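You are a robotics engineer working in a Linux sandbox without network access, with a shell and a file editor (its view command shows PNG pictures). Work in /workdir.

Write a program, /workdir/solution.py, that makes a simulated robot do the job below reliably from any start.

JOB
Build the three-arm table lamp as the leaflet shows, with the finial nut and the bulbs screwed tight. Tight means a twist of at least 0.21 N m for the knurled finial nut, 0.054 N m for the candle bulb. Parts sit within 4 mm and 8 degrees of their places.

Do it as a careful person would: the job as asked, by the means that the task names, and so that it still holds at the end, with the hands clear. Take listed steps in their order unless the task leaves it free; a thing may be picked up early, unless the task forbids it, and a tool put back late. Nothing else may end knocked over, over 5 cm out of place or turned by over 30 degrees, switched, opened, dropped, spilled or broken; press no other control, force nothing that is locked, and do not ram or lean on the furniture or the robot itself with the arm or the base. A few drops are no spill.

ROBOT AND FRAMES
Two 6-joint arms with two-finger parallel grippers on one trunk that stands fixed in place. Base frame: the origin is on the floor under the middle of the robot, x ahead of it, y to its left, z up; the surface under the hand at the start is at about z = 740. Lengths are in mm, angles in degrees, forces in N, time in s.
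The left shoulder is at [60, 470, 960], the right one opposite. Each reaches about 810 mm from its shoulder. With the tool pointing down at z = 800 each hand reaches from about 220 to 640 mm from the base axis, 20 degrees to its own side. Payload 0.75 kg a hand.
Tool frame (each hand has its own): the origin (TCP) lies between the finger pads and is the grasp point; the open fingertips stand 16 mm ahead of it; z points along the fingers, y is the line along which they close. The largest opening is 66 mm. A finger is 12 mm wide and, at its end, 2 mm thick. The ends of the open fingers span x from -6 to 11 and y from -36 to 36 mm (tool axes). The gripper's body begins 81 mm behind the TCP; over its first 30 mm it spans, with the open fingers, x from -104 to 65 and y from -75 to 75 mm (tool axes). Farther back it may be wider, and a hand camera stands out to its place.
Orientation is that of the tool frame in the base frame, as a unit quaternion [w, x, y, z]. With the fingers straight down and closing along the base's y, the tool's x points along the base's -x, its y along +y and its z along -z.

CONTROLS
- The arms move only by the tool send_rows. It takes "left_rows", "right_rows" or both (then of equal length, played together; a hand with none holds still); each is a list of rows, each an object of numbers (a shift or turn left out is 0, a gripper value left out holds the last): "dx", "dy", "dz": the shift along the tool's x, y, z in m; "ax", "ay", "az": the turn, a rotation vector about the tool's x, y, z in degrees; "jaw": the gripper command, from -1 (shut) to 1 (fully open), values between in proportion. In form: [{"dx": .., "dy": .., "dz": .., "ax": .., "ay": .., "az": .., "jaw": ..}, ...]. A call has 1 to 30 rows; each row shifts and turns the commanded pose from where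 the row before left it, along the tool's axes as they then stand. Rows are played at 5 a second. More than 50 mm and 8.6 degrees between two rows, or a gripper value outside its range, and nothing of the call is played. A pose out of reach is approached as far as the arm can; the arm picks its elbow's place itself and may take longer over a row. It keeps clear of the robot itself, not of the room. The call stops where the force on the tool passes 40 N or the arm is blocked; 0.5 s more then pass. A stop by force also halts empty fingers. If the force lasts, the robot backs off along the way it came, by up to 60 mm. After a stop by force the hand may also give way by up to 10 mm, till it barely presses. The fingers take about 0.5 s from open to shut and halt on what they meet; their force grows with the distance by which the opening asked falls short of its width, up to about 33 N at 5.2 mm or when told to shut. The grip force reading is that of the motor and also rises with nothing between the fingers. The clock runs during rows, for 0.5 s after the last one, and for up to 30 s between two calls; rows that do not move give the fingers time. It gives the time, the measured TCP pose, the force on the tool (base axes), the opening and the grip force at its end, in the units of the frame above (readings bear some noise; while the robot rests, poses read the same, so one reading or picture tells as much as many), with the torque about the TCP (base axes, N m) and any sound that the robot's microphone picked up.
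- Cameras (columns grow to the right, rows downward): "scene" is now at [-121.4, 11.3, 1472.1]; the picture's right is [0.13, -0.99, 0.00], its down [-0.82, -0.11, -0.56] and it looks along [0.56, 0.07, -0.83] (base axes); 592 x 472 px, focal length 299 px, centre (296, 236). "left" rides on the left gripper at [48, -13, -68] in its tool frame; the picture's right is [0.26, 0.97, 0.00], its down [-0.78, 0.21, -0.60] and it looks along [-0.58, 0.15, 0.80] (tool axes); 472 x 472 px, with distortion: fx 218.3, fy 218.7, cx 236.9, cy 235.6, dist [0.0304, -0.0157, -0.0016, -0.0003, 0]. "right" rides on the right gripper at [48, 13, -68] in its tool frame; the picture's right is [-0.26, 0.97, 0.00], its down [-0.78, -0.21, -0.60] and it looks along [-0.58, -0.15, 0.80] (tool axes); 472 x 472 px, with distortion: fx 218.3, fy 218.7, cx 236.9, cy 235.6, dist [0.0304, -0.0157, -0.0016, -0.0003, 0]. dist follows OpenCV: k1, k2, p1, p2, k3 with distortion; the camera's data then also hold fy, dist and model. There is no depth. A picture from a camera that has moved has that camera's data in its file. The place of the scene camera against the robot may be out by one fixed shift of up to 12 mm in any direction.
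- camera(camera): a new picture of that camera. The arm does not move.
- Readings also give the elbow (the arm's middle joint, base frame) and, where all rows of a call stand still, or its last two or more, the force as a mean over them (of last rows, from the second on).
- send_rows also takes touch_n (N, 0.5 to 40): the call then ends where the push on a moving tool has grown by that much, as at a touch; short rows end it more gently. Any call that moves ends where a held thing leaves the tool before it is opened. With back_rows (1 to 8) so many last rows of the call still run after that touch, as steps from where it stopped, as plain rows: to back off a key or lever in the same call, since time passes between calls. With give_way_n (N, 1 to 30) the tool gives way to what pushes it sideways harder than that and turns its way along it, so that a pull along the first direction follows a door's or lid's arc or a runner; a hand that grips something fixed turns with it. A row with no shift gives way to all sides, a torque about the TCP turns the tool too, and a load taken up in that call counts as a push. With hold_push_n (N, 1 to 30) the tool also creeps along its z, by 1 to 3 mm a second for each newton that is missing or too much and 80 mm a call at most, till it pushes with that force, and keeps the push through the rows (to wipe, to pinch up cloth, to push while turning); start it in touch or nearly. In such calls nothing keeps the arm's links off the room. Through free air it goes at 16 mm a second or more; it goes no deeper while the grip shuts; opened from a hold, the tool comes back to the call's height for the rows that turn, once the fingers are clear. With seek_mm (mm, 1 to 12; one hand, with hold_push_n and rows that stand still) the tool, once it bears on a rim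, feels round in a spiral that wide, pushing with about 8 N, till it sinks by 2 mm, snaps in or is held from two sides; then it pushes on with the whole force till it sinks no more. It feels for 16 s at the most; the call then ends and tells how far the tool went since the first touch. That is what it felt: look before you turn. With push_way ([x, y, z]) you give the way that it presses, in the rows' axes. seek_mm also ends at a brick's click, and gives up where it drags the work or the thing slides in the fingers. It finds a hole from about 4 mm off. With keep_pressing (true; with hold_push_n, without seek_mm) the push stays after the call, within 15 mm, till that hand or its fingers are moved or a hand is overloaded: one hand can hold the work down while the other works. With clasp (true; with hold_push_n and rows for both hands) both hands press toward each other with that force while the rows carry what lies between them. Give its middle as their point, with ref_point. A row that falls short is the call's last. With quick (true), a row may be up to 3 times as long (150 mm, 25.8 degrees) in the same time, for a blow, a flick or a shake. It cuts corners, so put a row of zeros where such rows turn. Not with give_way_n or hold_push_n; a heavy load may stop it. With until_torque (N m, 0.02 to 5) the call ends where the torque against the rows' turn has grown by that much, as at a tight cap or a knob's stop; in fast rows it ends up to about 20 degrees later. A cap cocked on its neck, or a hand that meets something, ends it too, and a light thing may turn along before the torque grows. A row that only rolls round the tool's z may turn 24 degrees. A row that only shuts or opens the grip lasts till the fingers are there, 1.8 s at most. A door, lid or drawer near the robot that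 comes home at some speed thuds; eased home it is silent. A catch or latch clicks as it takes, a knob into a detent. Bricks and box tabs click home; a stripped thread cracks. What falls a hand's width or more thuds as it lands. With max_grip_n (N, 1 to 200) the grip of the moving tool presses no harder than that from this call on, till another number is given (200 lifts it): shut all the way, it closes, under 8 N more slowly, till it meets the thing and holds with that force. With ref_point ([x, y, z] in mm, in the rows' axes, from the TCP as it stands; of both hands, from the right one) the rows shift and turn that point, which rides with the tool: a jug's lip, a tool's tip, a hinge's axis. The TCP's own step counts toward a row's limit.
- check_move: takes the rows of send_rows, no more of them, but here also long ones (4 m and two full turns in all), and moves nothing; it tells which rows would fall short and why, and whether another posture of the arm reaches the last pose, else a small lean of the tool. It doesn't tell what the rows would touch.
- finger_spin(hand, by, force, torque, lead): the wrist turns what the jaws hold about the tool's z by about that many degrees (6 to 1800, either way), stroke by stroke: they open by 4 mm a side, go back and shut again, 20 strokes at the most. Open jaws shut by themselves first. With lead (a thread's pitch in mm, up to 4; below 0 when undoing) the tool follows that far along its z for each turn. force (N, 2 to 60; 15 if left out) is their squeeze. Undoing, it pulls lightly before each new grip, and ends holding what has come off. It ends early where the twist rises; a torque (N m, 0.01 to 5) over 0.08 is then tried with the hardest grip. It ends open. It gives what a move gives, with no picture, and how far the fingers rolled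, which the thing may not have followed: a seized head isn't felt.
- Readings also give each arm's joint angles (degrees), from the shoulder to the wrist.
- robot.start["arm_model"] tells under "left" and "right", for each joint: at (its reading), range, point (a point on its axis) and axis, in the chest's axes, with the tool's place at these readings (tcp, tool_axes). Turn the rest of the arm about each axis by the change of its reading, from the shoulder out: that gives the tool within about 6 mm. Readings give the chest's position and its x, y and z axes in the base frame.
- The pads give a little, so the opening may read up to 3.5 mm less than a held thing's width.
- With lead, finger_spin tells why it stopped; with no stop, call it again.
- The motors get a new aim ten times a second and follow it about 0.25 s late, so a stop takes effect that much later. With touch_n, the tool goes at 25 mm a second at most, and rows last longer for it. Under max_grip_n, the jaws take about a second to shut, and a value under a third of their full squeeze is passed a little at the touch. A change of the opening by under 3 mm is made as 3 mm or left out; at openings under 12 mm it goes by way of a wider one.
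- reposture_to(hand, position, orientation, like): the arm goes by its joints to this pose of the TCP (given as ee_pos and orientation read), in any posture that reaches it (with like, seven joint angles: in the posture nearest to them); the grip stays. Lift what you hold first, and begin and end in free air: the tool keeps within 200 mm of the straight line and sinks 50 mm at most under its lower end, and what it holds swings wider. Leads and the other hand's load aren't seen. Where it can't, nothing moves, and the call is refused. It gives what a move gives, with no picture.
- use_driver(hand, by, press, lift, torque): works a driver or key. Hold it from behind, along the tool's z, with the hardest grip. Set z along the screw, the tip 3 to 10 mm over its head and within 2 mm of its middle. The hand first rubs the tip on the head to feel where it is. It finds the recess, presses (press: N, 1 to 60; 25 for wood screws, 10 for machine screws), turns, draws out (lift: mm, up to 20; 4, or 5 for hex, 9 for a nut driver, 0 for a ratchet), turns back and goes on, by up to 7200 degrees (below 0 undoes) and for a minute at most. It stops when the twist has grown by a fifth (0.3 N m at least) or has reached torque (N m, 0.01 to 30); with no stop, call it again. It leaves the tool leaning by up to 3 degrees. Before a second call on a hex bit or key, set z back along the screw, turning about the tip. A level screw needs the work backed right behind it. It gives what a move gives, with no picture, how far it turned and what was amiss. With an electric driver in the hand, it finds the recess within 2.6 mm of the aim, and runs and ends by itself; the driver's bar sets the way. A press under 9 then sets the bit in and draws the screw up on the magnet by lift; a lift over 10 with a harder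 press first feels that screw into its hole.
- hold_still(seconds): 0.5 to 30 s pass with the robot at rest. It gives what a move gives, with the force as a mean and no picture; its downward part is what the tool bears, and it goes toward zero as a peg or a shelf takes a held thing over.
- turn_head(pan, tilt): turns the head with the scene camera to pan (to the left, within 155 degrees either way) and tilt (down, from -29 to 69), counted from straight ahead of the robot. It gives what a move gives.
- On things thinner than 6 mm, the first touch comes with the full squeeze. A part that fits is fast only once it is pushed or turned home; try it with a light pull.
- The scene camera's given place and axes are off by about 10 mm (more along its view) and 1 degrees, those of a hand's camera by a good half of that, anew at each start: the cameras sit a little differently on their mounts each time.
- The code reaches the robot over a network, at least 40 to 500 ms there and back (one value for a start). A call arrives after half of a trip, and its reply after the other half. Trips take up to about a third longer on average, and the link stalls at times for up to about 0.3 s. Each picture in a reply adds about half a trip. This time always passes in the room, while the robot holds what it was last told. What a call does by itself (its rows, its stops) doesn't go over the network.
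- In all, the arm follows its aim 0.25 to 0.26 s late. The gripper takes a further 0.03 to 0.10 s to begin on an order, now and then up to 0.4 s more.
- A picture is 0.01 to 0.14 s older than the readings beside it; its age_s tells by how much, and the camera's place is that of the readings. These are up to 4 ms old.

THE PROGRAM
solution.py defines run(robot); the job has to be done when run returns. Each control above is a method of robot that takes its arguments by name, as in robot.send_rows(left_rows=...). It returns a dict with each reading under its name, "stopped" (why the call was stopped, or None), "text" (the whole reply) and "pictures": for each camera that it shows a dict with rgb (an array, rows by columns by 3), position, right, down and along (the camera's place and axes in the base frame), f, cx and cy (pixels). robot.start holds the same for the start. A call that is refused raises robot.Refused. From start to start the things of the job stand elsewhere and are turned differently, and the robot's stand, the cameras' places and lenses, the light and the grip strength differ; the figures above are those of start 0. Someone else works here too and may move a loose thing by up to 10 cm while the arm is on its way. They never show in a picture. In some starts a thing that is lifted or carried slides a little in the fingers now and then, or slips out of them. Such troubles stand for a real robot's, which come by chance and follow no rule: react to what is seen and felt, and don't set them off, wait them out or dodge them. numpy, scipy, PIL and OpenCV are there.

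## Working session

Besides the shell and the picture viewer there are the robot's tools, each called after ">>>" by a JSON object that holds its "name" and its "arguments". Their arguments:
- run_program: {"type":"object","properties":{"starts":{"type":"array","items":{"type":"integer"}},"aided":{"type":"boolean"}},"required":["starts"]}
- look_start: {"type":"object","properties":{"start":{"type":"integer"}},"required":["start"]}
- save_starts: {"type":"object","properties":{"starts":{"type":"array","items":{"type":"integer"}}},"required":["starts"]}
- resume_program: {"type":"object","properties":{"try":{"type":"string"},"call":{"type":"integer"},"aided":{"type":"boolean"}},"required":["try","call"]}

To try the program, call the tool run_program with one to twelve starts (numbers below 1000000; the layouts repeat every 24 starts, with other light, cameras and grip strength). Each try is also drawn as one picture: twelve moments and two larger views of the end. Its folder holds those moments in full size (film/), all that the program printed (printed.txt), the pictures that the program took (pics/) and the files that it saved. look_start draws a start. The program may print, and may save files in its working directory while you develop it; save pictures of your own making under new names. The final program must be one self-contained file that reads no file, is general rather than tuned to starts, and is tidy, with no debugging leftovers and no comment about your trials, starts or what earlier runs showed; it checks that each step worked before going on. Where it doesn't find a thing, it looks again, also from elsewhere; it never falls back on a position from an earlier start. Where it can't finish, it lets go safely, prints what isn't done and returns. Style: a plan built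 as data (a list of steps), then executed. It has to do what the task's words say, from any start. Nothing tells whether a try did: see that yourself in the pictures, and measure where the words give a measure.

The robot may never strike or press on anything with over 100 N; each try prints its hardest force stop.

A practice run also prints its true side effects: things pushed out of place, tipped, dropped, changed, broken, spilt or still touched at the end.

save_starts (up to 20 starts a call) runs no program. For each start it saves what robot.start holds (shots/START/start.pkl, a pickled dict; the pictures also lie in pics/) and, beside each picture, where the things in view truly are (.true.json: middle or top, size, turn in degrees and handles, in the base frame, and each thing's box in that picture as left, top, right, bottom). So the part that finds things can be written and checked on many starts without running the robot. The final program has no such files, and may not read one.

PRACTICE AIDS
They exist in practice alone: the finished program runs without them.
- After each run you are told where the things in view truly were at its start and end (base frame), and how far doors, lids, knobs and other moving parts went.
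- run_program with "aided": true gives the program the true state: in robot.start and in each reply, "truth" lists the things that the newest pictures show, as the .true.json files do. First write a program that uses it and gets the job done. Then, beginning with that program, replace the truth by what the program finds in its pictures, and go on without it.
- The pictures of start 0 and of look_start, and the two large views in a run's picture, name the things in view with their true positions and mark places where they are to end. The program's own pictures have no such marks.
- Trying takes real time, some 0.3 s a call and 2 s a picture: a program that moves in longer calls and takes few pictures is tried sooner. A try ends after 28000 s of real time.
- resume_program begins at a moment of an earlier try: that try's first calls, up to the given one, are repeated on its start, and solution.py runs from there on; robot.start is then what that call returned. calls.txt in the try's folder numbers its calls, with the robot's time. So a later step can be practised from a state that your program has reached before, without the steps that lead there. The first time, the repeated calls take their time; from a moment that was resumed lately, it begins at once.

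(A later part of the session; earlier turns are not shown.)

```bash
cd /workdir/dev; cat src/55_grasp* src/60_planner*
```

```text
# ------------------------------------------------------------------ choosing grasps

@dataclass
class Grip:
    """The fingers take a part at this height on its axis, with their tips so far beyond."""
    height: float
    depth: float
    width: float
    force: float = 200.0


GRIPS = dict(foot=Grip(117, 5, 7.4), stem=Grip(18, 10, 40), bead=Grip(15, 9, 39.5), hub=Grip(16, 8, 54.8),
             arm=Grip(0, 0, 11), cover=Grip(5, 3.3, 47), nut=Grip(5.5, 3.3, 28), pan=Grip(7, 3.8, 58.4),
             sleeve=Grip(20, 6, 29, 22), bulb=Grip(35, 5.5, 33.5, 16), shade=Grip(46, 8, 54.6, 22))
FINGERTIP = np.array([3.3, 0, 16.3])
SPINS = np.arange(0, 360, 10)


@functools.cache
def grasps_of(kind):
    """The tool's poses in a part's frame: a row for each lean of the hand, a column for each turn about the part."""
    grip, leans = GRIPS[kind], np.arange(-135, 136, 7.5)
    if kind == "arm":
        leans, flips = np.repeat(np.arange(-15, 41, 5), 2), np.tile([0, 180], 12)
        grasps = shift(1.5, 0, 0.3 + 0.085 * np.abs(leans)) @ spin(Y, leans) @ spin(Z, flips) @ spin(X, 180) @ shift(-FINGERTIP)
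        return grasps[hand_gap(carried(inverse(grasps), SHAPES[kind].skin), FULL_OPENING).min(1) > 3, None]
    lowest = 1.6 + grip.depth * np.cos(np.radians(leans)) + 5 * np.abs(np.sin(np.radians(leans)))
    leans, heights = leans[lowest < grip.height + 3], np.maximum(grip.height, lowest)[lowest < grip.height + 3]
    grasps = shift(0, 0, heights) @ spin(Y, leans) @ spin(X, 180) @ shift(UP * grip.depth - FINGERTIP)
    return spin(Z, SPINS) @ grasps[:, None]


@dataclass
class Goal:
    """Where a part is to go."""
    host: Part
    seat: np.ndarray
    entry: float = 0.0      # how far above its seat it meets the host
    period: float = 10.0    # it may be turned about its axis by any multiple of this
    turn: float = 0.0       # how far it is screwed on before it is let go

    @property
    def pose(self):
        return self.seat if self.host is None else self.host.pose @ self.seat


def raised(T, height):
    return shift(0, 0, height) @ T


def backed(T, distance):
    return T @ shift(0, 0, -np.asarray(distance, float))


def withdrawn(T, hand):
    """Off an upright part that a hand has gripped from above, leaning toward its shoulder to stay within reach."""
    tips, lean = carried(T, FINGERTIP), 15 * unit(np.cross(UP, hand.arm.shoulder - T[:3, 3]))
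    return from_step([*tips, *lean]) @ shift(-tips) @ backed(T, 55)


def taking(T, lift=45):
    """The poses by which a hand takes a part at T, and how much closer than usual it may come to things in each."""
    return [(backed(T, 65), 0), (backed(T, 30), 0), (raised(T, 5), 0), (T, 5), (raised(T, lift / 2), 0), (raised(T, lift), 0)]


def giving(T, goal):
    """The same for putting it down."""
    poses = [(raised(T, height), 0) for height in (goal.entry + 32, goal.entry + 6, goal.entry / 2 + 5, 5)] + [(T, 5)]
    if goal.turn:
        turns = np.linspace(0, goal.turn, int(abs(goal.turn) / 25) + 2)[1:]
        poses += [(turned_about(goal.pose[:3, 3], turn) @ T, 5) for turn in turns]
    return poses + [(backed(poses[-1][0], distance), 0) for distance in (20, 50)]


def strain(joints):
    """How awkward postures are: a stretched elbow, a straight wrist, a joint near its end."""
    near_end = np.maximum(0, 12 - np.minimum(joints - JOINT_RANGE[0], JOINT_RANGE[1] - joints))
    return np.nan_to_num(near_end @ [0.5, 0.5, 1.2, 0.5, 1.2, 0.4], nan=np.inf)


class Ways:
    """What it costs each hand to go through a row of poses, for a table of grasps."""

    def __init__(self, hands, stops, width, obstacles, lean_cost, shunned):
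        poses, self.slack = np.stack([pose for pose, _ in stops], -3), np.array([slack for _, slack in stops])
        dislike = lean_cost * angle_between(poses[..., 0, :3, Z], -UP)
        for T in shunned:
            alike = (length(poses[..., :3, 3] - T[:3, 3]) < 20) & (np.sum(poses[..., :3, :3] * T[:3, :3], (-1, -2)) > 2.8)
            dislike += 12 * alike.any(-1)
        self.width, self.obstacles, self.known = width, obstacles, {}
        self.joints = {hand: hand.arm.joints_for(poses) for hand in hands}
        self.least = {}
        for hand, joints in self.joints.items():
            jumps = np.abs(np.diff(joints, axis=-2)).max((-1, -2)) > 50
            self.least[hand] = np.where(jumps, np.inf, strain(joints).max(-1) + dislike)

    def costs(self, hand, row):
        """The cost of each grasp in a row of the table, and the opening that suits it."""
        if (hand, row) not in self.known:
            costs, openings = np.full(self.least[hand].shape[1], np.inf), np.zeros(self.least[hand].shape[1])
            worth_trying = np.isfinite(self.least[hand][row])
            for room, extra in ((8, 0), (4, 7)):
                if worth_trying.any():
                    joints, opening = self.joints[hand][row, worth_trying], min(self.width + 2 * room, FULL_OPENING)
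                    gaps = self.obstacles.gap(hand.arm, joints.reshape(-1, 6), opening, enough=10)
                    gaps = (gaps.reshape(joints.shape[:2]) + self.slack).min(1)
                    tight = np.where(gaps > -1, 0.6 * np.maximum(0, 9 - gaps) ** 2, np.inf)
                    tried = self.least[hand][row, worth_trying] + tight + extra
                    openings[np.flatnonzero(worth_trying)[tried < costs[worth_trying]]] = opening
                    costs[worth_trying] = np.minimum(costs[worth_trying], tried)
                    worth_trying[worth_trying] = (tight > 7) & (opening - 8 > self.width)
            self.known[hand, row] = costs, openings
        return self.known[hand, row]


@dataclass
class Transfer:
    """How a hand takes a part and puts it down."""
    cost: float = np.inf
    hand: Hand = None
    grasp: np.ndarray = None
    spin: float = 0.0       # the part's turn about its axis at the goal
    openings: tuple = ()


def best_transfer(grasps, take, give, period, ceiling=np.inf):
    """The cheapest grasp that serves at both ends.  Without a way to take the part, it is in the hand already."""
    spins = SPINS[:grasps.shape[1]]
    mismatch = np.where((spins - spins[:, None]) % period == 0, 0, np.inf)
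    rows = [(least.min() + (take.least[hand][row].min() if take else 0), hand, row)
            for hand in give.least for row, least in enumerate(give.least[hand])]
    best = Transfer(ceiling)
    for least, hand, row in sorted(rows, key=lambda entry: entry[0]):
        if least >= best.cost:
            break
        first, first_opening = take.costs(hand, row) if take else (np.where(spins == 0, 0, np.inf), 0 * spins)
        if first.min() < best.cost:
            last, last_opening = give.costs(hand, row)
            total = first[:, None] + last + mismatch
            a, b = np.unravel_index(total.argmin(), total.shape)
            if total[a, b] < best.cost:
                best = Transfer(total[a, b], hand, grasps[row, a], spins[b] - spins[a], (first_opening[a], last_opening[b]))
    return best if best.hand else Transfer()


# ------------------------------------------------------------------ planning

# For each part: what it is mounted on, where it sits there, and how far above that it meets its host.
HOLE, SOCKET = 18.0, 82.0
MOUNTS = dict(stem=("foot", (0, 0, 36), 124), bead=("foot", (0, 0, 72), 88), hub=("foot", (0, 0, 102), 58),
              arm=("hub", (HOLE, 0, 27), 20.8), cover=("foot", (0, 0, 136), 24), nut=("foot", (0, 0, 158), 2),
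              pan=("arm", (SOCKET, 0, 10), 34), sleeve=("arm", (SOCKET, 0, 13.4), 30.6),
              bulb=("arm", (SOCKET, 0, 39.3), 4.7), shade=("arm", (SOCKET, 0, 13.4), 87))
THIRDS, FACINGS = np.array([0, 120, 240]), np.arange(0, 120, 5)
FOOT_RADIUS, LAMP_RADIUS = 66.0, 116.0
EASY_TRANSFER, STOPOVER_COST = 40.0, 25.0


def excess(value, easy, limit):
    """A cost that begins where a value is no longer easy, and is 10 at its limit."""
    return 10 * np.maximum(0, (value - easy) / (limit - easy)) ** 3


def level_distance(points, others):
    """From each of the points to the nearest of the others, as seen from above."""
    return cKDTree(others[:, :2]).query(points[..., :2])[0]


def girth(part):
    return length((part.skin - part.middle)[:, :2]).max()


class Planner:
    """Chooses hands, grasps and places.  It moves nothing."""

    def __init__(self, room, hands):
        self.room, self.hands = room, hands
        self.foot = room.of_kind("foot")[0]
        self.shunned = []       # tool poses at which something went wrong

    def spans(self, points):
        """How far the points are from each hand's shoulder, as seen from above."""
        return length((points[..., None, :] - [hand.arm.shoulder for hand in self.hands])[..., :2])

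    def nearest_hand(self, point):
        return self.hands[self.spans(point).argmin()]

    def loose(self):
        return [part for part in self.room.besides([self.foot]) if part.host is None]

    # Where the lamp is built.

    def facing_costs(self, sites):
        """For each site and each bearing of the lamp's arms, how hard the sockets are to reach."""
        spans = self.spans(sites[..., None, None, :] + (HOLE + SOCKET) * spin(Z, FACINGS[:, None] + THIRDS)[..., :3, X])
        return (excess(spans.min(-1), 500, 548) + 0.2 * excess(spans.max(-1), 640, 760) + 0.002 * spans.min(-1)).sum(-1)

    def lane(self, sites):
        return np.linspace(self.foot.pose[:3, 3], sites, 12, axis=-2)

    def blocks(self, part, sites, radius):
        """Whether a part is in the foot's lane to each site, or within a radius of the site."""
        gaps = length((self.lane(sites) - part.middle)[..., :2]) - girth(part)
        return (gaps.min(-1) < FOOT_RADIUS + 8) | (gaps[..., -1] < radius)

    def site(self):
        """Where the foot should stand for a hand to reach the nut and each bulb from straight above."""
        sites = grid_over((320, -260), (600, 260), 6, MAT_TOP).reshape(-1, 3)
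        sites = sites[self.room.mat.depth(sites) > 35]
        spans, low = self.spans(sites), self.room.fixed[self.room.fixed[:, Z] < MAT_TOP + 60]
        costs = (self.facing_costs(sites).min(-1) + excess(spans.min(-1), 500, 548) + excess(spans[:, 1], 540, 620)
                 + excess(-self.room.mat.depth(sites), -FOOT_RADIUS - 5, -42)
                 + excess(-level_distance(self.lane(sites), low).min(-1), -FOOT_RADIUS - 30, -FOOT_RADIUS - 8)
                 + 0.01 * length(sites - self.foot.pose[:3, 3])
                 + sum(1.5 * self.blocks(part, sites, LAMP_RADIUS) for part in self.loose() if part.kind != "arm"))
        return sites[costs.argmin()]

    def built_at(self, site):
        """Points on the lamp as it will stand at the site with its arms."""
        poses = dict(foot=shift(site) @ spin(Z, FACINGS[self.facing_costs(site).argmin(), None]))
        for kind in ("hub", "nut", "arm", "pan"):
            host, seat, _ = MOUNTS[kind]
            poses[kind] = poses[host] @ spin(Z, THIRDS if kind == "arm" else 0) @ shift(seat)
        return np.vstack([points for kind in poses for points in carried(poses[kind], SHAPES[kind].skin)])

    def later_points(self, part, site):
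        """What will stand round a part once the lamp has its arms."""
        gone = [part, *self.room.family(self.foot), *self.room.of_kind("arm"), *self.room.of_kind("hub")]
        return np.vstack([self.room.points(gone), self.built_at(site)])

    def later_cost(self, part, pose, site):
        """How hard it will be to take the part from this pose then."""
        hands = [self.nearest_hand(site)] if part.kind == "nut" else self.hands
        ways = self.ways_to_take(part, pose, Obstacles(self.later_points(part, site), self.room.headroom), hands, part.kind == "nut")
        return best_transfer(grasps_of(part.kind), ways, ways, 360, 100).cost / 2

    def in_the_way(self, part, site):
        """Whether a loose part would be hard to take once the lamp has its arms."""
        at_risk = part.kind == "nut" or part.kind not in ("hub", "arm") and self.blocks(part, site, 280)
        return at_risk and self.later_cost(part, part.pose, site) > 15

    def place_aside(self, part, site):
        """A place on the mat where the part is out of the way and easy to take."""
        swept = carried(shift(self.lane(site)), self.foot.shape.skin[::9])
        taken, options = np.vstack([self.room.points([part]), self.built_at(site), *swept]), []
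        hands = [self.spans(site).argmin()] if part.kind == "nut" else [0, 1]
        for goal in self.free_places(part, taken, lambda spots: 0.02 * length(spots - site) + 0.01 * length(
                spots - part.middle) + excess(self.spans(spots)[:, hands].min(-1), 510, 610)):
            later = self.later_cost(part, goal.pose, site)
            if later < 14:
                options.append((later + min(self.direct(part, goal).cost, EASY_TRANSFER + STOPOVER_COST), goal))
                if options[-1][0] < 20 or len(options) == 5:
                    break
        if not options:
            raise Trouble(f"no room to set the {part.kind} aside")
        return min(options, key=lambda option: option[0])[1]

    def free_places(self, part, taken, dislike):
        """Places on the mat that are clear of the taken points, the better ones first."""
        spots = grid_over((215, -450), (660, 450), 10, MAT_TOP).reshape(-1, 3)
        seats = [] if part.kind == "bulb" else [np.eye(4)]
        if part.kind == "bulb" or part.pose[Z, Z] < 0.5 and part.kind != "pan":
            lying = shift(0, 0, part.shape.box[1, X]) @ spin(Z, SPINS[::9]) @ spin(Y, 90) @ shift(-part.shape.middle)
            seats += list(lying)
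        radius = length(carried(seats[-1], part.shape.skin)[:, :2]).max()
        room = level_distance(spots, taken[::3]) - radius
        costs = np.where((room > 10) & (self.room.mat.depth(spots) > radius + 6), dislike(spots) + excess(-room, -50, -10), np.inf)
        for _ in range(24):
            if np.isfinite(costs.min()):
                spot = spots[costs.argmin()]
                costs[length(spots - spot) < 35] = np.inf
                yield from (Goal(None, shift(spot) @ seat) for seat in seats)

    # Where the parts go.

    def mounted(self, kind):
        return [part for part in self.room.family(self.foot) if part.kind == kind]

    def spare(self, kind):
        """The parts of a kind that are still to be mounted, or the one that is in a hand."""
        spare = [part for part in self.room.of_kind(kind) if part not in self.mounted(kind)]
        return [part for part in spare if part.host in self.hands] or spare

    def goals(self, kind):
        """The places on the lamp that may be filled next by a part of this kind."""
        host_kind, seat, entry = MOUNTS[kind]
        hosts, mounted = self.mounted(host_kind), self.mounted(kind)
        if host_kind == "arm":
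            supply = self.nearest_hand(np.mean([part.middle for part in self.spare(kind)], 0))
            free = [arm for arm in hosts if not any(part.host is arm for part in mounted)]
            return [Goal(max(free, key=lambda arm: length(carried(arm.pose, seat) - supply.arm.shoulder)), shift(seat), entry)]
        if kind == "arm":
            return [Goal(hosts[0], spin(Z, turn) @ shift(seat), entry, 360) for turn in THIRDS
                    if all(abs(wrapped(turn - bearing(arm.seat[:3, 3]))) > 60 for arm in mounted)]
        if kind == "hub":
            return [Goal(self.foot, shift(seat) @ spin(Z, self.turn_to_face(self.foot)), entry, 120)]
        return [Goal(self.foot, shift(seat), entry, turn=-220 if kind == "nut" else 0)]

    def turn_to_face(self, part):
        """How far a part on the lamp's rod is from the bearing at which the hands reach all sockets best."""
        costs = self.facing_costs(self.foot.pose[:3, 3])
        return wrapped(FACINGS[costs.argmin()] - bearing(part.pose[:3, X]), 120)

    def choose(self, kind):
        """The easiest of the spare parts of a kind, with its goal and what taking it there costs."""
        return min([(self.direct(part, goal).cost, part, goal) for part in self.spare(kind) for goal in self.goals(kind)],
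                   key=lambda option: option[0])

    def turn_for_arm(self):
        """How far to turn the hub so that the next arm goes in easily."""
        hub, costs = self.mounted("hub")[0], {}
        seat = hub.seat
        for turn in (0, -30, 30, -60, 60, -90, 90, -120, 120):
            if min(costs.values(), default=np.inf) > 18 + abs(turn) / 20:
                hub.seat = seat @ spin(Z, turn)
                costs[turn] = self.choose("arm")[0] + (turn != 0) * (12 + abs(turn) / 20)
        hub.seat = seat
        return min(costs, key=costs.get)

    # How they get there.

    def ways_to_take(self, part, pose, obstacles, hands=None, upright=False):
        return Ways(hands or self.hands, taking(pose @ grasps_of(part.kind)), GRIPS[part.kind].width, obstacles,
                    0.9 if upright else 0.08, self.shunned)

    def ways_to_give(self, part, goal, grasps, hands):
        return Ways(hands, giving(goal.pose @ grasps, goal), GRIPS[part.kind].width, self.room.obstacles([part]),
                    1.5 if goal.turn else 0.04, self.shunned)

    def direct(self, part, goal, ceiling=np.inf):
        """The best transfer of a part, from the hand or from where it lies, straight to a goal."""
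        if part.host in self.hands:
            grasps = spin(Z, SPINS)[None] @ inverse(part.seat)
            return best_transfer(grasps, None, self.ways_to_give(part, goal, grasps, [part.host]), goal.period, ceiling)
        grasps, take = grasps_of(part.kind), self.ways_to_take(part, part.pose, self.room.obstacles([part]))
        return best_transfer(grasps, take, self.ways_to_give(part, goal, grasps, self.hands), goal.period, ceiling)

    def next_leg(self, part, goal):
        """How to move a part toward a goal, and where to: there, or to a place where it can be taken anew."""
        best, leg = self.direct(part, goal), goal
        if best.cost > EASY_TRANSFER and part.kind != "arm":
            grasps, obstacles, total = grasps_of(part.kind), self.room.obstacles([part]), best.cost
            give = self.ways_to_give(part, goal, grasps, self.hands)
            hands = self.spans(part.middle).argmin(), self.spans(goal.pose[:3, 3]).argmin()
            for stop in self.free_places(part, self.room.points([part]), lambda spots: excess(
                    self.spans(spots)[:, hands], 480, 680).sum(1) + 0.01 * length(spots - part.middle)):
                first = self.direct(part, stop, total - STOPOVER_COST)
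                if first.hand:
                    take = self.ways_to_take(part, stop.pose, obstacles)
                    second = best_transfer(grasps, take, give, goal.period, total - STOPOVER_COST - first.cost)
                    if second.hand:
                        best, leg, total = first, stop, first.cost + second.cost + STOPOVER_COST
                if total < STOPOVER_COST + EASY_TRANSFER and leg is not goal:
                    break
        if not best.hand:
            raise Trouble(f"no way to bring the {part.kind} to its place")
        return best, leg

    def handle(self, handles, moved, motions):
        """By which of the handles, and how, a hand can take part of the lamp through a row of motions."""
        obstacles, options = self.room.obstacles(self.room.family(moved)), []
        for part in handles:
            T = part.pose @ grasps_of(part.kind)
            stops = [backed(T, 65), backed(T, 30), *(motion @ T for motion in motions[::4]), backed(motions[-1] @ T, 50)]
            ways = Ways(self.hands, [(pose, 0) for pose in stops], GRIPS[part.kind].width, obstacles, 0.08, self.shunned)
            options.append((part, best_transfer(grasps_of(part.kind), ways, ways, 360)))
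        part, transfer = min(options, key=lambda option: option[1].cost)
        if not transfer.hand:
            raise Trouble(f"no way to move the {moved.kind}")
        return part, transfer

    # Where to look from.

    def viewpoint(self, hand, view, goal, T):
        """A pose near T from which the camera sees, past the held part, what that is to be put on."""
        part, entry = hand.load, carried(goal.pose, UP * goal.entry)
        marks = goal.host.skin[np.argsort(length(goal.host.skin - entry))[:150:3]]
        offsets = np.array([0, 15, -15, 30, -30, 45, -45])
        poses = shift(np.outer(offsets, unit(np.cross(T[:3, Y], UP)))) @ T
        joints = hand.arm.joints_for(poses)
        usable = np.isfinite(strain(joints))
        usable[usable] = self.room.obstacles([part]).gap(hand.arm, joints[usable], hand.opening, part.seat_skin) > 10
        shown = []
        for points in carried(view.tool @ inverse(poses), marks):
            shown.append(np.mean(view.shows(view.pixels(points)) & ~hidden(view.eye, points, part.shape, view.tool @ part.seat)))
        return poses[np.argmax(usable * (1 + np.array(shown) - 0.005 * np.abs(offsets)))]

    def outlooks(self, hand, point, count, distance=150):
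        """Postures from which the camera sees a point from different sides."""
        leans = np.arange(-45, 46, 15)[:, None]
        poses = (shift(point) @ spin(Z, SPINS[::3]) @ spin(Y, leans + 180) @ shift(0.45 * distance, 0, -distance)).reshape(-1, 4, 4)
        joints = hand.arm.joints_for(poses)
        joints = joints[strain(joints) < 4]
        if len(joints):
            joints = joints[self.room.obstacles().gap(hand.arm, joints, FULL_OPENING) > 25]
        eyes, chosen = hand.arm.camera(joints, hand.arm.errors)[:, :3, 3], []
        worth = 150 - angle_between(eyes - point, UP)
        for _ in range(min(count, len(joints))):
            chosen.append(np.argmax(worth - 0.08 * effort(joints, joints[chosen[-1]] if chosen else hand.joints)))
            worth = np.minimum(worth, length(eyes - eyes[chosen[-1]]))
        return joints[chosen]
```

```bash
cd /workdir/dev; cat src/35_calibrate* src/42_find* src/45_room*
```

```text
# ------------------------------------------------------------------ calibration

def find_tracks(views):
    """Spots that show in several pictures: rows of (picture, spot, slope x, slope y)."""
    sift, spots = cv2.SIFT_create(700, contrastThreshold=0.01), []
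    for view in views:
        own = [other.rgb.max(2) for other in views if other.arm is view.arm]
        fingers = cv2.dilate((np.median(own, 0) < 55).astype(np.uint8), np.ones((11, 11), np.uint8))
        keys, marks = sift.detectAndCompute(cv2.cvtColor(view.rgb, cv2.COLOR_RGB2GRAY), 1 - fingers)
        spots.append((view.slopes(np.array([key.pt for key in keys]) - 0.25), unit(np.sqrt(marks)).astype(np.float32)))
    parent = {}

    def root(item):
        while parent.setdefault(item, item) != item:
            item = parent[item]
        return item

    for i, j in itertools.combinations(range(len(views)), 2):
        likeness = spots[i][1] @ spots[j][1].T
        best, second = np.argsort(-likeness, 1)[:, :2].T
        own = np.arange(len(best))
        clear = (1 - likeness[own, best] < 0.6 * (1 - likeness[own, second])) & (likeness.argmax(0)[best] == own)
        own, best = own[clear], best[clear]
        if len(own) < 12:
            continue
        _, agree = cv2.findEssentialMat(spots[i][0][own], spots[j][0][best], np.eye(3), cv2.RANSAC, 0.99,
                                        0.8 / views[i].focal[0], 40)
        if agree is not None and agree.sum() >= max(11, len(own) / 3):
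            for a, b in np.c_[own, best][agree[:, 0] > 0]:
                parent[root((i, a))] = root((j, b))
    groups = {}
    for item in list(parent):
        groups.setdefault(root(item), []).append(item)
    tracks = [group for group in groups.values() if 3 <= len(group) == len({i for i, _ in group})]
    return np.array([(i, number, *spots[i][0][k]) for number, track in enumerate(tracks) for i, k in track])


def summed(index, values, count):
    total = np.zeros((count,) + values.shape[1:])
    np.add.at(total, index, values)
    return total


WOBBLE = np.array([0.1, 0.1, 0.1, 0.02, 0.02, 0.02])     # how far a single picture's pose may be off besides


def calibrate(arms, views):
    """Finds the arms' errors from a set of overlapping pictures.  Returns the spots' places in the room."""
    tracks = find_tracks(views)
    shot, spot, seen = tracks[:, 0].astype(int), tracks[:, 1].astype(int), tracks[:, 2:]
    count, size, spots = len(views), len(Arm.SPREAD), spot.max() + 1
    spread = np.r_[np.tile(Arm.SPREAD, len(arms)), np.tile(WOBBLE, count)]
    unknown = np.zeros(len(spread))
    points = None
    for round_ in range(22):
        cameras, chain = np.zeros((count, 4, 4)), np.zeros((count, 6, len(unknown)))
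        for i, view in enumerate(views):
            own, wobble = arms.index(view.arm) * size, len(arms) * size + 6 * i
            tried = unknown[own:own + size] + 0.01 * np.vstack([np.zeros(size), np.eye(size)])
            poses = view.arm.camera(view.joints, tried)
            chain[i, :, own:own + size] = to_step(inverse(poses[0]) @ poses[1:]).T / 0.01
            chain[i, :, wobble:wobble + 6] = np.eye(6)
            cameras[i] = poses[0] @ from_step(unknown[wobble:wobble + 6])
        turns, eyes = cameras[shot, :3, :3], cameras[shot, :3, 3]
        if points is None or round_ in (4, 8):
            rays = unit(np.einsum("nij,nj->ni", turns, np.c_[seen, np.ones(len(seen))]))
            across = np.eye(3) - rays[:, :, None] * rays[:, None]
            normal = summed(spot, across, spots) + 1e-6 * np.eye(3)
            points = np.linalg.solve(normal, summed(spot, across @ eyes[..., None], spots))[..., 0]
            usable = (np.linalg.eigvalsh(normal)[:, 0] > 0.01)[spot]
        local = np.einsum("nji,nj->ni", turns, points[spot] - eyes)
        depth = np.maximum(local[:, 2:], 30)
        miss = (local[:, :2] / depth - seen) * views[0].focal[0]
        tolerance = max(0.35, 10 * 0.7 ** round_)
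        weight = usable * (local[:, 2] > 30) / (1 + (length(miss) / tolerance) ** 2) / tolerance ** 2
        by_local = np.concatenate([np.tile(np.eye(2), (len(miss), 1, 1)), -(local[:, :2] / depth)[..., None]], 2)
        by_local *= (views[0].focal[0] / depth)[..., None]
        by_pose = np.concatenate([-by_local, np.radians(np.cross(by_local, local[:, None]))], 2)
        by_point = by_local @ turns.transpose(0, 2, 1)
        pose_t, point_t = (part.transpose(0, 2, 1) * weight[:, None, None] for part in (by_pose, by_point))
        loose = np.linalg.inv(summed(spot, point_t @ by_point, spots) + 1e-6 * np.eye(3))
        pull = summed(spot, point_t @ miss[..., None], spots)
        link = np.zeros((spots, count, 6, 3))
        link[spot, shot] = pose_t @ by_point
        link = link.reshape(spots, -1, 3)
        eased = link @ loose
        stiffness = -np.tensordot(eased, link, ([0, 2], [0, 2]))
        for i, block in enumerate(summed(shot, pose_t @ by_pose, count)):
            stiffness[6 * i:6 * i + 6, 6 * i:6 * i + 6] += block
        slope = summed(shot, pose_t @ miss[..., None], count).ravel() - (eased @ pull).sum(0)[:, 0]
        chain = chain.reshape(6 * count, -1)
        information = chain.T @ stiffness @ chain + np.diag(spread ** -2.0)
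        change = -np.linalg.solve(information, chain.T @ slope + unknown / spread ** 2)
        unknown += change
        points -= (loose @ (pull + ((chain @ change) @ link)[..., None]))[..., 0]
    for k, arm in enumerate(arms):
        arm.errors = unknown[k * size:(k + 1) * size]
    for view in views:
        view.place()
    return points[np.bincount(spot[usable & (length(miss) < 1)], minlength=spots) >= 3]


def balance_colours(arm, views):
    """Takes out the camera's colour cast, by the green of the mat."""
    pixels = np.vstack([view.rgb[::4, ::4] for view in views if view.arm is arm])
    hue, saturation, value = np.moveaxis(cv2.cvtColor(pixels, cv2.COLOR_RGB2HSV), -1, 0)
    green = np.median(pixels[(hue > 40) & (hue < 80) & (saturation > 35) & (value > 60)], 0)
    arm.balance = (np.array([0.83, 1, 0.82]) * 120 / green).astype(np.float32)


def levelling(points, heights, tolerances):
    """The motion that brings most of the points to their heights; each tolerance leaves out more of the rest."""
    middle = points.mean(0)
    terms, plane = np.c_[np.ones(len(points)), (points - middle)[:, :2]], np.zeros(3)
    for tolerance in tolerances:
        weighted = terms.T / (1 + ((heights - points[:, Z] - terms @ plane) / tolerance) ** 2) ** 2
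        plane = np.linalg.solve(weighted @ terms + np.diag([0, 1e3, 1e3]), weighted @ (heights - points[:, Z]))
    return shift(middle) @ from_step([0, 0, plane[0], *np.degrees([plane[2], -plane[1]]), 0]) @ shift(-middle)


# ------------------------------------------------------------------ finding things

def looks(views, points):
    """How much each place of a table of points looks like each stuff, over the pictures that show it."""
    total, weights = np.zeros((STUFFS,) + points.shape[:-1], np.float32), np.full(points.shape[:-1], 0.05, np.float32)
    for view in views:
        pixels = view.pixels(points)
        weight = view.shows(pixels) * np.minimum(300 / length(points - view.eye), 2).astype(np.float32) ** 3
        rows = np.flatnonzero(weight.any(1))
        if len(rows):
            total[:, rows] += weight[rows] * stuff_map(view.colours(pixels[rows]))
            weights += weight
    return total / weights


def grid_over(low, high, step, height=0.0):
    x, y = np.meshgrid(*[np.arange(low[k], high[k], step) for k in (X, Y)], indexing="ij")
    return np.stack([x, y, np.full(x.shape, height)], -1)


class Mat:
    """The felt board that lies on the table."""

    BORDER = 8.0

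    def __init__(self, views):
        grid = grid_over(*WORK_SPACE, 4, MAT_TOP)
        patches, _ = ndimage.label(ndimage.binary_opening(looks(views, grid)[FELT] > 0.45))
        felt = grid[patches == np.bincount(patches[patches > 0]).argmax()]
        middle, size, turn = cv2.minAreaRect(felt[:, :2].astype(np.float32))
        self.frame, self.half = inverse(shift(*middle, 0) @ spin(Z, turn)), np.array(size) / 2 + 2 + self.BORDER

    def depth(self, points):
        """How far inside its edge the points lie."""
        return (self.half - np.abs(points @ self.frame[:2, :3].T + self.frame[:2, 3])).min(-1)

    def floor(self, points):
        return np.where(self.depth(points) > 0, MAT_TOP, TABLE_TOP)


class Volume:
    """The colours of the space over a patch of the table."""

    STEP, LAYERS = 5.0, 20

    def __init__(self, views, mat, low, high):
        self.views, self.mat, self.ground = views, mat, grid_over(low, high, self.STEP)
        self.ground[..., Z] = ndimage.uniform_filter(mat.floor(self.ground), 7)
        self.heights = (np.arange(self.LAYERS) + 0.5) * self.STEP
        self.looks = np.stack([looks(views, self.ground + UP * height) for height in self.heights], 1)

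    def likeness(self, shape, pose):
        """How well the shape, at this pose over each place of the ground, agrees with the colours."""
        size = int(shape.reach / self.STEP) + 4
        kernels = np.zeros((STUFFS, self.LAYERS, 2 * size + 1, 2 * size + 1), np.float32)
        for body in shape.bodies:
            cells = np.round(carried(pose, body.skin(2.5)) / self.STEP + [size, size, -0.5]).astype(int)
            cells = cells[(cells[:, Z] >= 0) & (cells[:, Z] < self.LAYERS)]
            np.add.at(kernels[body.stuff], (cells[:, Z], cells[:, X], cells[:, Y]), float(body.stuff != NOTHING))
        kernels /= kernels.sum()
        shadow = ndimage.binary_dilation(ndimage.binary_fill_holes(kernels.any((0, 1))))
        round_it = kernels.any((0, 2, 3))[:, None, None] & ndimage.binary_dilation(shadow, iterations=2) & ~shadow
        kernels[shape.stuff] -= 0.9 * round_it / round_it.sum()
        return sum(cv2.filter2D(self.looks[stuff, layer], -1, kernels[stuff, layer])
                   for stuff, layer in np.argwhere(kernels.any((2, 3))))

    def guesses(self, kind, tilt, free):
        """For each likely place of a part that rests at this tilt, the poses worth trying."""
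        shape = SHAPES[kind]
        poses = spin(Z, np.arange(0, 360, 15)) @ spin(Y, tilt) @ shift(-shape.middle)
        poses[:, Z, 3] -= carried(poses[0], shape.skin)[:, Z].min()
        if kind == "arm":
            poses[:, Z, 3] = RACK_TOP - MAT_TOP
        upright = tilt % 180 == 0 and kind != "arm"
        likeness = np.array([self.likeness(shape, pose) for pose in (poses[:1] if upright else poses)])
        best = likeness.max(0)
        peaks = np.argwhere((best == ndimage.maximum_filter(best, 7)) & (best > 0.1) & free)
        others = [0, 2, 4, 6] if kind == "hub" else [0] if upright or kind == "arm" else range(0, 24, 3)
        for i, j in sorted(peaks, key=lambda peak: -best[tuple(peak)])[:12 if upright else COUNTS[kind] + 3]:
            yield [Part(kind, shift(self.ground[i, j]) @ poses[(likeness[:, i, j].argmax() + k) % 24]) for k in others]

    def find(self, kinds, known, taken, rounds):
        """Looks for parts of the listed kinds, away from the known parts and from points that are taken."""
        found = []
        for round_ in rounds:
            missing = Counter(kinds) - Counter(part.kind for part in found)
            there, tried = known + found, []
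            solid = cKDTree(np.vstack([taken] + [part.skin[::3] for part in there]))
            free = np.isinf(solid.query(self.ground + 12 * UP, distance_upper_bound=5)[0])
            for kind, tilt in [(kind, tilt) for kind in missing for tilt in round_.get(kind, ())]:
                for poses in self.guesses(kind, tilt, free):
                    poses = [guess for guess in poses if not any(guess.overlaps(other) for other in there)]
                    if poses:
                        part = max(poses, key=lambda guess: self.settle(guess, there, 4, (9, 5, 2.5)))
                        tried.append((self.settle(part, there, 7, (4, 2, 1.2)) - 0.02 * (tilt > 0), part))
            for support, part in sorted(tried, key=lambda pair: -pair[0]):
                part.support = support
                if support > 0.3 and missing[part.kind] and not any(part.overlaps(other) for other in found):
                    missing[part.kind] -= 1
                    found.append(part)
        return found

    def cloths(self, parts):
        """Points on the low heaps of cloth beside the mat."""
        heaps = ndimage.binary_opening((self.looks[CLOTH, 2] > 0.7) & (self.mat.depth(self.ground) < 0), iterations=2)
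        points = (self.ground + UP * np.minimum(ndimage.distance_transform_edt(heaps) * 4, 45)[..., None])[heaps]
        return points[cKDTree(np.vstack([part.skin for part in parts])).query(points)[0] > 15]

    def settle(self, part, others, count, reaches):
        """Fits a part whose place is roughly known; returns how well the pictures bear it out."""
        found = fit([part], nearest_views(self.views, part.middle, count), shift(part.middle), loose_spread(part), others, reaches)
        part.move(found.motion)
        afloat = (part.skin[:, Z] - self.mat.floor(part.skin)).min() if part.kind != "arm" else part.pose[Z, 3] - RACK_TOP
        return found.support * ramp(abs(afloat), 14, 4)


FINDING = [dict(foot=[0], arm=[0], bead=[0]),
           dict(stem=[0], hub=[0], cover=[0], nut=[0], pan=[0], sleeve=[0], bulb=[72, 100], shade=[0, 88]), RESTS]


def leaflet_points(views, spots):
    """The upright leaflet as a sheet of points, from the spots printed on it."""
    spots = spots[(spots[:, Z] > MAT_TOP + 15) & (spots[:, X] > 400) & (spots[:, X] < 1000) & (np.abs(spots[:, Y]) < 450)]
    trios = spots[np.random.default_rng(0).integers(len(spots), size=(300, 3))]
    normals = unit(np.cross(trios[:, 1] - trios[:, 0], trios[:, 2] - trios[:, 0]) + 1e-6)
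    agree = np.abs(np.einsum("nkd,nd->nk", spots - trios[:, :1], normals)) < 3
    printed = spots[agree[(agree.sum(1) * (np.abs(normals[:, Z]) < 0.6)).argmax()]]
    middle = printed.mean(0)
    normal = np.linalg.svd(printed - middle, full_matrices=False)[2][2]
    across = unit(np.cross(UP, normal))
    axes = np.array([across, np.cross(normal, across)])
    sheet = grid_over([-450, -400], [450, ((printed - middle) @ axes[1]).max() + 45], 5)[..., :2] @ axes + middle
    sheet = sheet[:, sheet[:, :, Z].mean(0) > MAT_TOP]
    strips, _ = ndimage.label(np.median(looks(views, sheet[:, 2:12])[WHITE], 1) > 0.8)
    paper = np.flatnonzero(np.isin(strips, np.flatnonzero(np.bincount(strips)[1:] > 8) + 1))
    return sheet[paper.min():paper.max() + 1].reshape(-1, 3)


def nearest_views(views, point, count):
    shown = [view for view in views if view.shows(view.pixels(point), length(point - view.eye))]
    return sorted(shown, key=lambda view: length(view.eye - point))[:count]


def loose_spread(part):
    """How far a loose part may be from a rough guess."""
    standing = abs(part.pose[Z, Z]) > 0.9
    tilt = 1 if part.kind == "arm" else 0 if standing and part.kind != "shade" else 7
    return np.array([5, 5, 2.5, tilt, tilt, 12])


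# ------------------------------------------------------------------ keeping clear of things

def corners_of(low, high):
    return np.array(list(itertools.product(*zip(low, high))), float)


# The hand behind its fingers, as boxes in the tool frame: rail, body, camera and the housing opposite it.
HAND_BOXES = np.array([[(-30, -75, -112), (30, 75, -80)], [(-36, -33, -200), (36, 33, -80)],
                       [(30, -28, -92), (65, 28, -63)], [(-115, -26, -150), (-36, 26, -80)]], float)
HAND_CORNERS = np.vstack([corners_of(*box) for box in HAND_BOXES])
FINGER_CORNERS = np.vstack([corners_of((x0, y0, z), (x1, y1, z)) for z, x0, x1, y0, y1 in FINGER])
FINGER_PLANES = np.unique(ConvexHull(FINGER_CORNERS).equations.round(4), axis=0).astype(np.float32)
BODY_ALLOWANCE, LINK_RADIUS = 2.0, 45.0


def hand_gap(local, opening):
    """How far points of the tool frame are from the hand, at least."""
    local = local.astype(np.float32)
    mirrored = np.stack([local[..., X], np.abs(local[..., Y]) - opening / 2, local[..., Z]])
    gap = (np.tensordot(FINGER_PLANES[:, :3], mirrored, 1).T + FINGER_PLANES[:, 3]).T.max(0)
    for low, high in HAND_BOXES.astype(np.float32):
        beyond = [np.maximum(low[k] - local[..., k], local[..., k] - high[k]) for k in range(3)]
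        gap = np.minimum(gap, np.maximum.reduce(beyond) - BODY_ALLOWANCE)
    return gap


def hand_corners(opening):
    finger = FINGER_CORNERS + [0, opening / 2, 0]
    return np.vstack([finger, finger * [1, -1, 1], HAND_CORNERS + [0, 0, BODY_ALLOWANCE]])


class Obstacles:
    """Points that a hand has to keep away from, sorted into cells."""

    CELL, FAR = 14.0, 30.0

    def __init__(self, points, headroom):
        self.headroom, self.tree = headroom, cKDTree(points)
        cells = np.floor(points / self.CELL).astype(int)
        keys = (cells - cells.min(0)) @ [1, 1000, 1000000]
        order = np.argsort(keys, kind="stable")
        _, first, counts = np.unique(keys[order], return_index=True, return_counts=True)
        self.centres = (cells[order[first]] + 0.5) * self.CELL
        self.members = points[order[first[:, None] + (np.arange(28) / 28 * counts[:, None]).astype(int)]]

    def gap(self, arm, joints, opening, load=None, enough=FAR):
        """The smallest gap at each of these postures, up to what is enough.  The load is points in the tool frame."""
        _, elbow, wrist, tool = (arm.stand(arm.errors) @ link for link in arm.links(joints + arm.errors[:6]))
        corners = carried(tool, hand_corners(opening))
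        gaps = np.minimum(self.headroom(corners).min(1), enough)
        reach = enough + self.CELL * 0.87
        near = np.flatnonzero(((self.centres > corners.min((0, 1)) - reach) & (self.centres < corners.max((0, 1)) + reach)).all(1))
        back = inverse(tool)
        posture, cell = np.nonzero(hand_gap(carried(back, self.centres[near]), opening) < reach)
        if len(cell):
            np.minimum.at(gaps, posture, hand_gap(carried(back[posture], self.members[near[cell]]), opening).min(1))
        forearm = np.linspace(elbow[:, :3, 3], wrist[:, :3, 3], 8, axis=1)
        gaps = np.minimum(gaps, self.tree.query(forearm, distance_upper_bound=enough + LINK_RADIUS)[0].min(1) - LINK_RADIUS)
        if load is not None:
            points = carried(tool, load)
            gaps = np.minimum(gaps, self.headroom(points).min(1))
            gaps = np.minimum(gaps, self.tree.query(points, distance_upper_bound=enough)[0].min(1) - 2)
        return gaps


def effort(joints, others):
    """About how far, in mm, the hand sweeps between two postures."""
    return length((joints - others) * [8, 8, 6, 2.5, 3.5, 1.5])


def stops_between(arm, ends):
    """Postures that a way between two others might go through: above each end, nearer the shoulder, and high up."""
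    poses = arm.tool(ends)
    inward = unit((arm.shoulder - poses[:, :3, 3]) * [1, 1, 0])
    stops = [arm.joints_for(shift(inward * back + UP * lift) @ poses)
             for lift, back in itertools.product((0, 35, 80, 140, 200), (0, 50, 120, 200)) if lift or back]
    for step in np.random.default_rng(0).normal([0, 0, 90, 0, 0, 0], [45, 45, 35, 15, 15, 10], (25, 6)):
        stops.append(arm.joints_for(shift(poses[:, :3, 3]) @ from_step(step) @ shift(-poses[:, :3, 3]) @ poses))
    for turn, stretch in itertools.product(np.linspace(*np.sort(ends[:, 0]) + [-12, 12], 5), (-25, -5, 15)):
        stops.append([[turn, stretch, 85 - stretch, *ends[:, 3:].mean(0)], [turn, stretch, 85 - stretch, 0, 80, 0]])
    stops = np.vstack(stops)
    return stops[~np.isnan(stops).any(1)]


def plan_route(arm, start, goal, gap_at, margin=16.0):
    """The corners of a way between two postures on which `gap_at` stays above the margin, or else a smaller one."""
    nodes, known = np.array([start, goal]), {}
    at_ends = np.maximum(gap_at(nodes), -3)

    def free(i, j):
        if (i, j) not in known:
            span = effort(nodes[i], nodes[j])
            along = np.linspace(0, span, int(span / 18) + 3)[1:-1]
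            needed = np.full(len(along), margin)
            for end, index, distance in ((0, i, along), (1, j, span - along)):
                if index == end:
                    needed = np.minimum(needed, at_ends[end] - 1.5 + 0.08 * distance)
            way = nodes[i] + np.outer(along / max(span, 1e-6), nodes[j] - nodes[i])
            known[i, j] = i == j or all((gap_at(way[k::3]) >= needed[k::3]).all() for k in range(min(3, len(way))))
        return known[i, j]

    if free(0, 1):
        return nodes[1:]
    stops = stops_between(arm, nodes)
    nodes = np.vstack([nodes, stops[gap_at(stops) >= margin + 3]])
    costs = effort(nodes[2:, None], nodes[2:]) + effort(start, nodes[2:])[:, None] + effort(goal, nodes[2:])
    for i, j in np.column_stack(np.unravel_index(np.argsort(costs, None), costs.shape)) + 2:
        if len(known) > 300:
            break
        if known.get((j, 1), True) and free(0, i) and free(j, 1) and free(i, j):
            return nodes[[i, j, 1]]
    if margin > 5:
        return plan_route(arm, start, goal, gap_at, margin / 2)
    raise Trouble("there is no free way for the arm")


class Room:
    """What stands on the table."""

    def __init__(self, mat, parts, fixed):
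        self.mat, self.parts, self.fixed = mat, parts, fixed

    def headroom(self, points):
        """How far the points are from the table, the mat, the robot's platform and its trunk."""
        x, y, z = np.moveaxis(points, -1, 0)
        return np.minimum.reduce([z - self.mat.floor(points), np.maximum(x - 170, z - 860), np.maximum(x - 185, abs(y) - 260)])

    def family(self, part):
        """A part with all that is mounted on it."""
        return [part] + [kin for other in self.parts if other.host is part for kin in self.family(other)]

    def of_kind(self, kind):
        return [part for part in self.parts if part.kind == kind]

    def besides(self, parts):
        return [part for part in self.parts if part not in parts and not part.lost]

    def points(self, without=()):
        return np.vstack([self.fixed] + [part.skin for part in self.besides(without)])

    def obstacles(self, without=()):
        return Obstacles(self.points(without), self.headroom)
```

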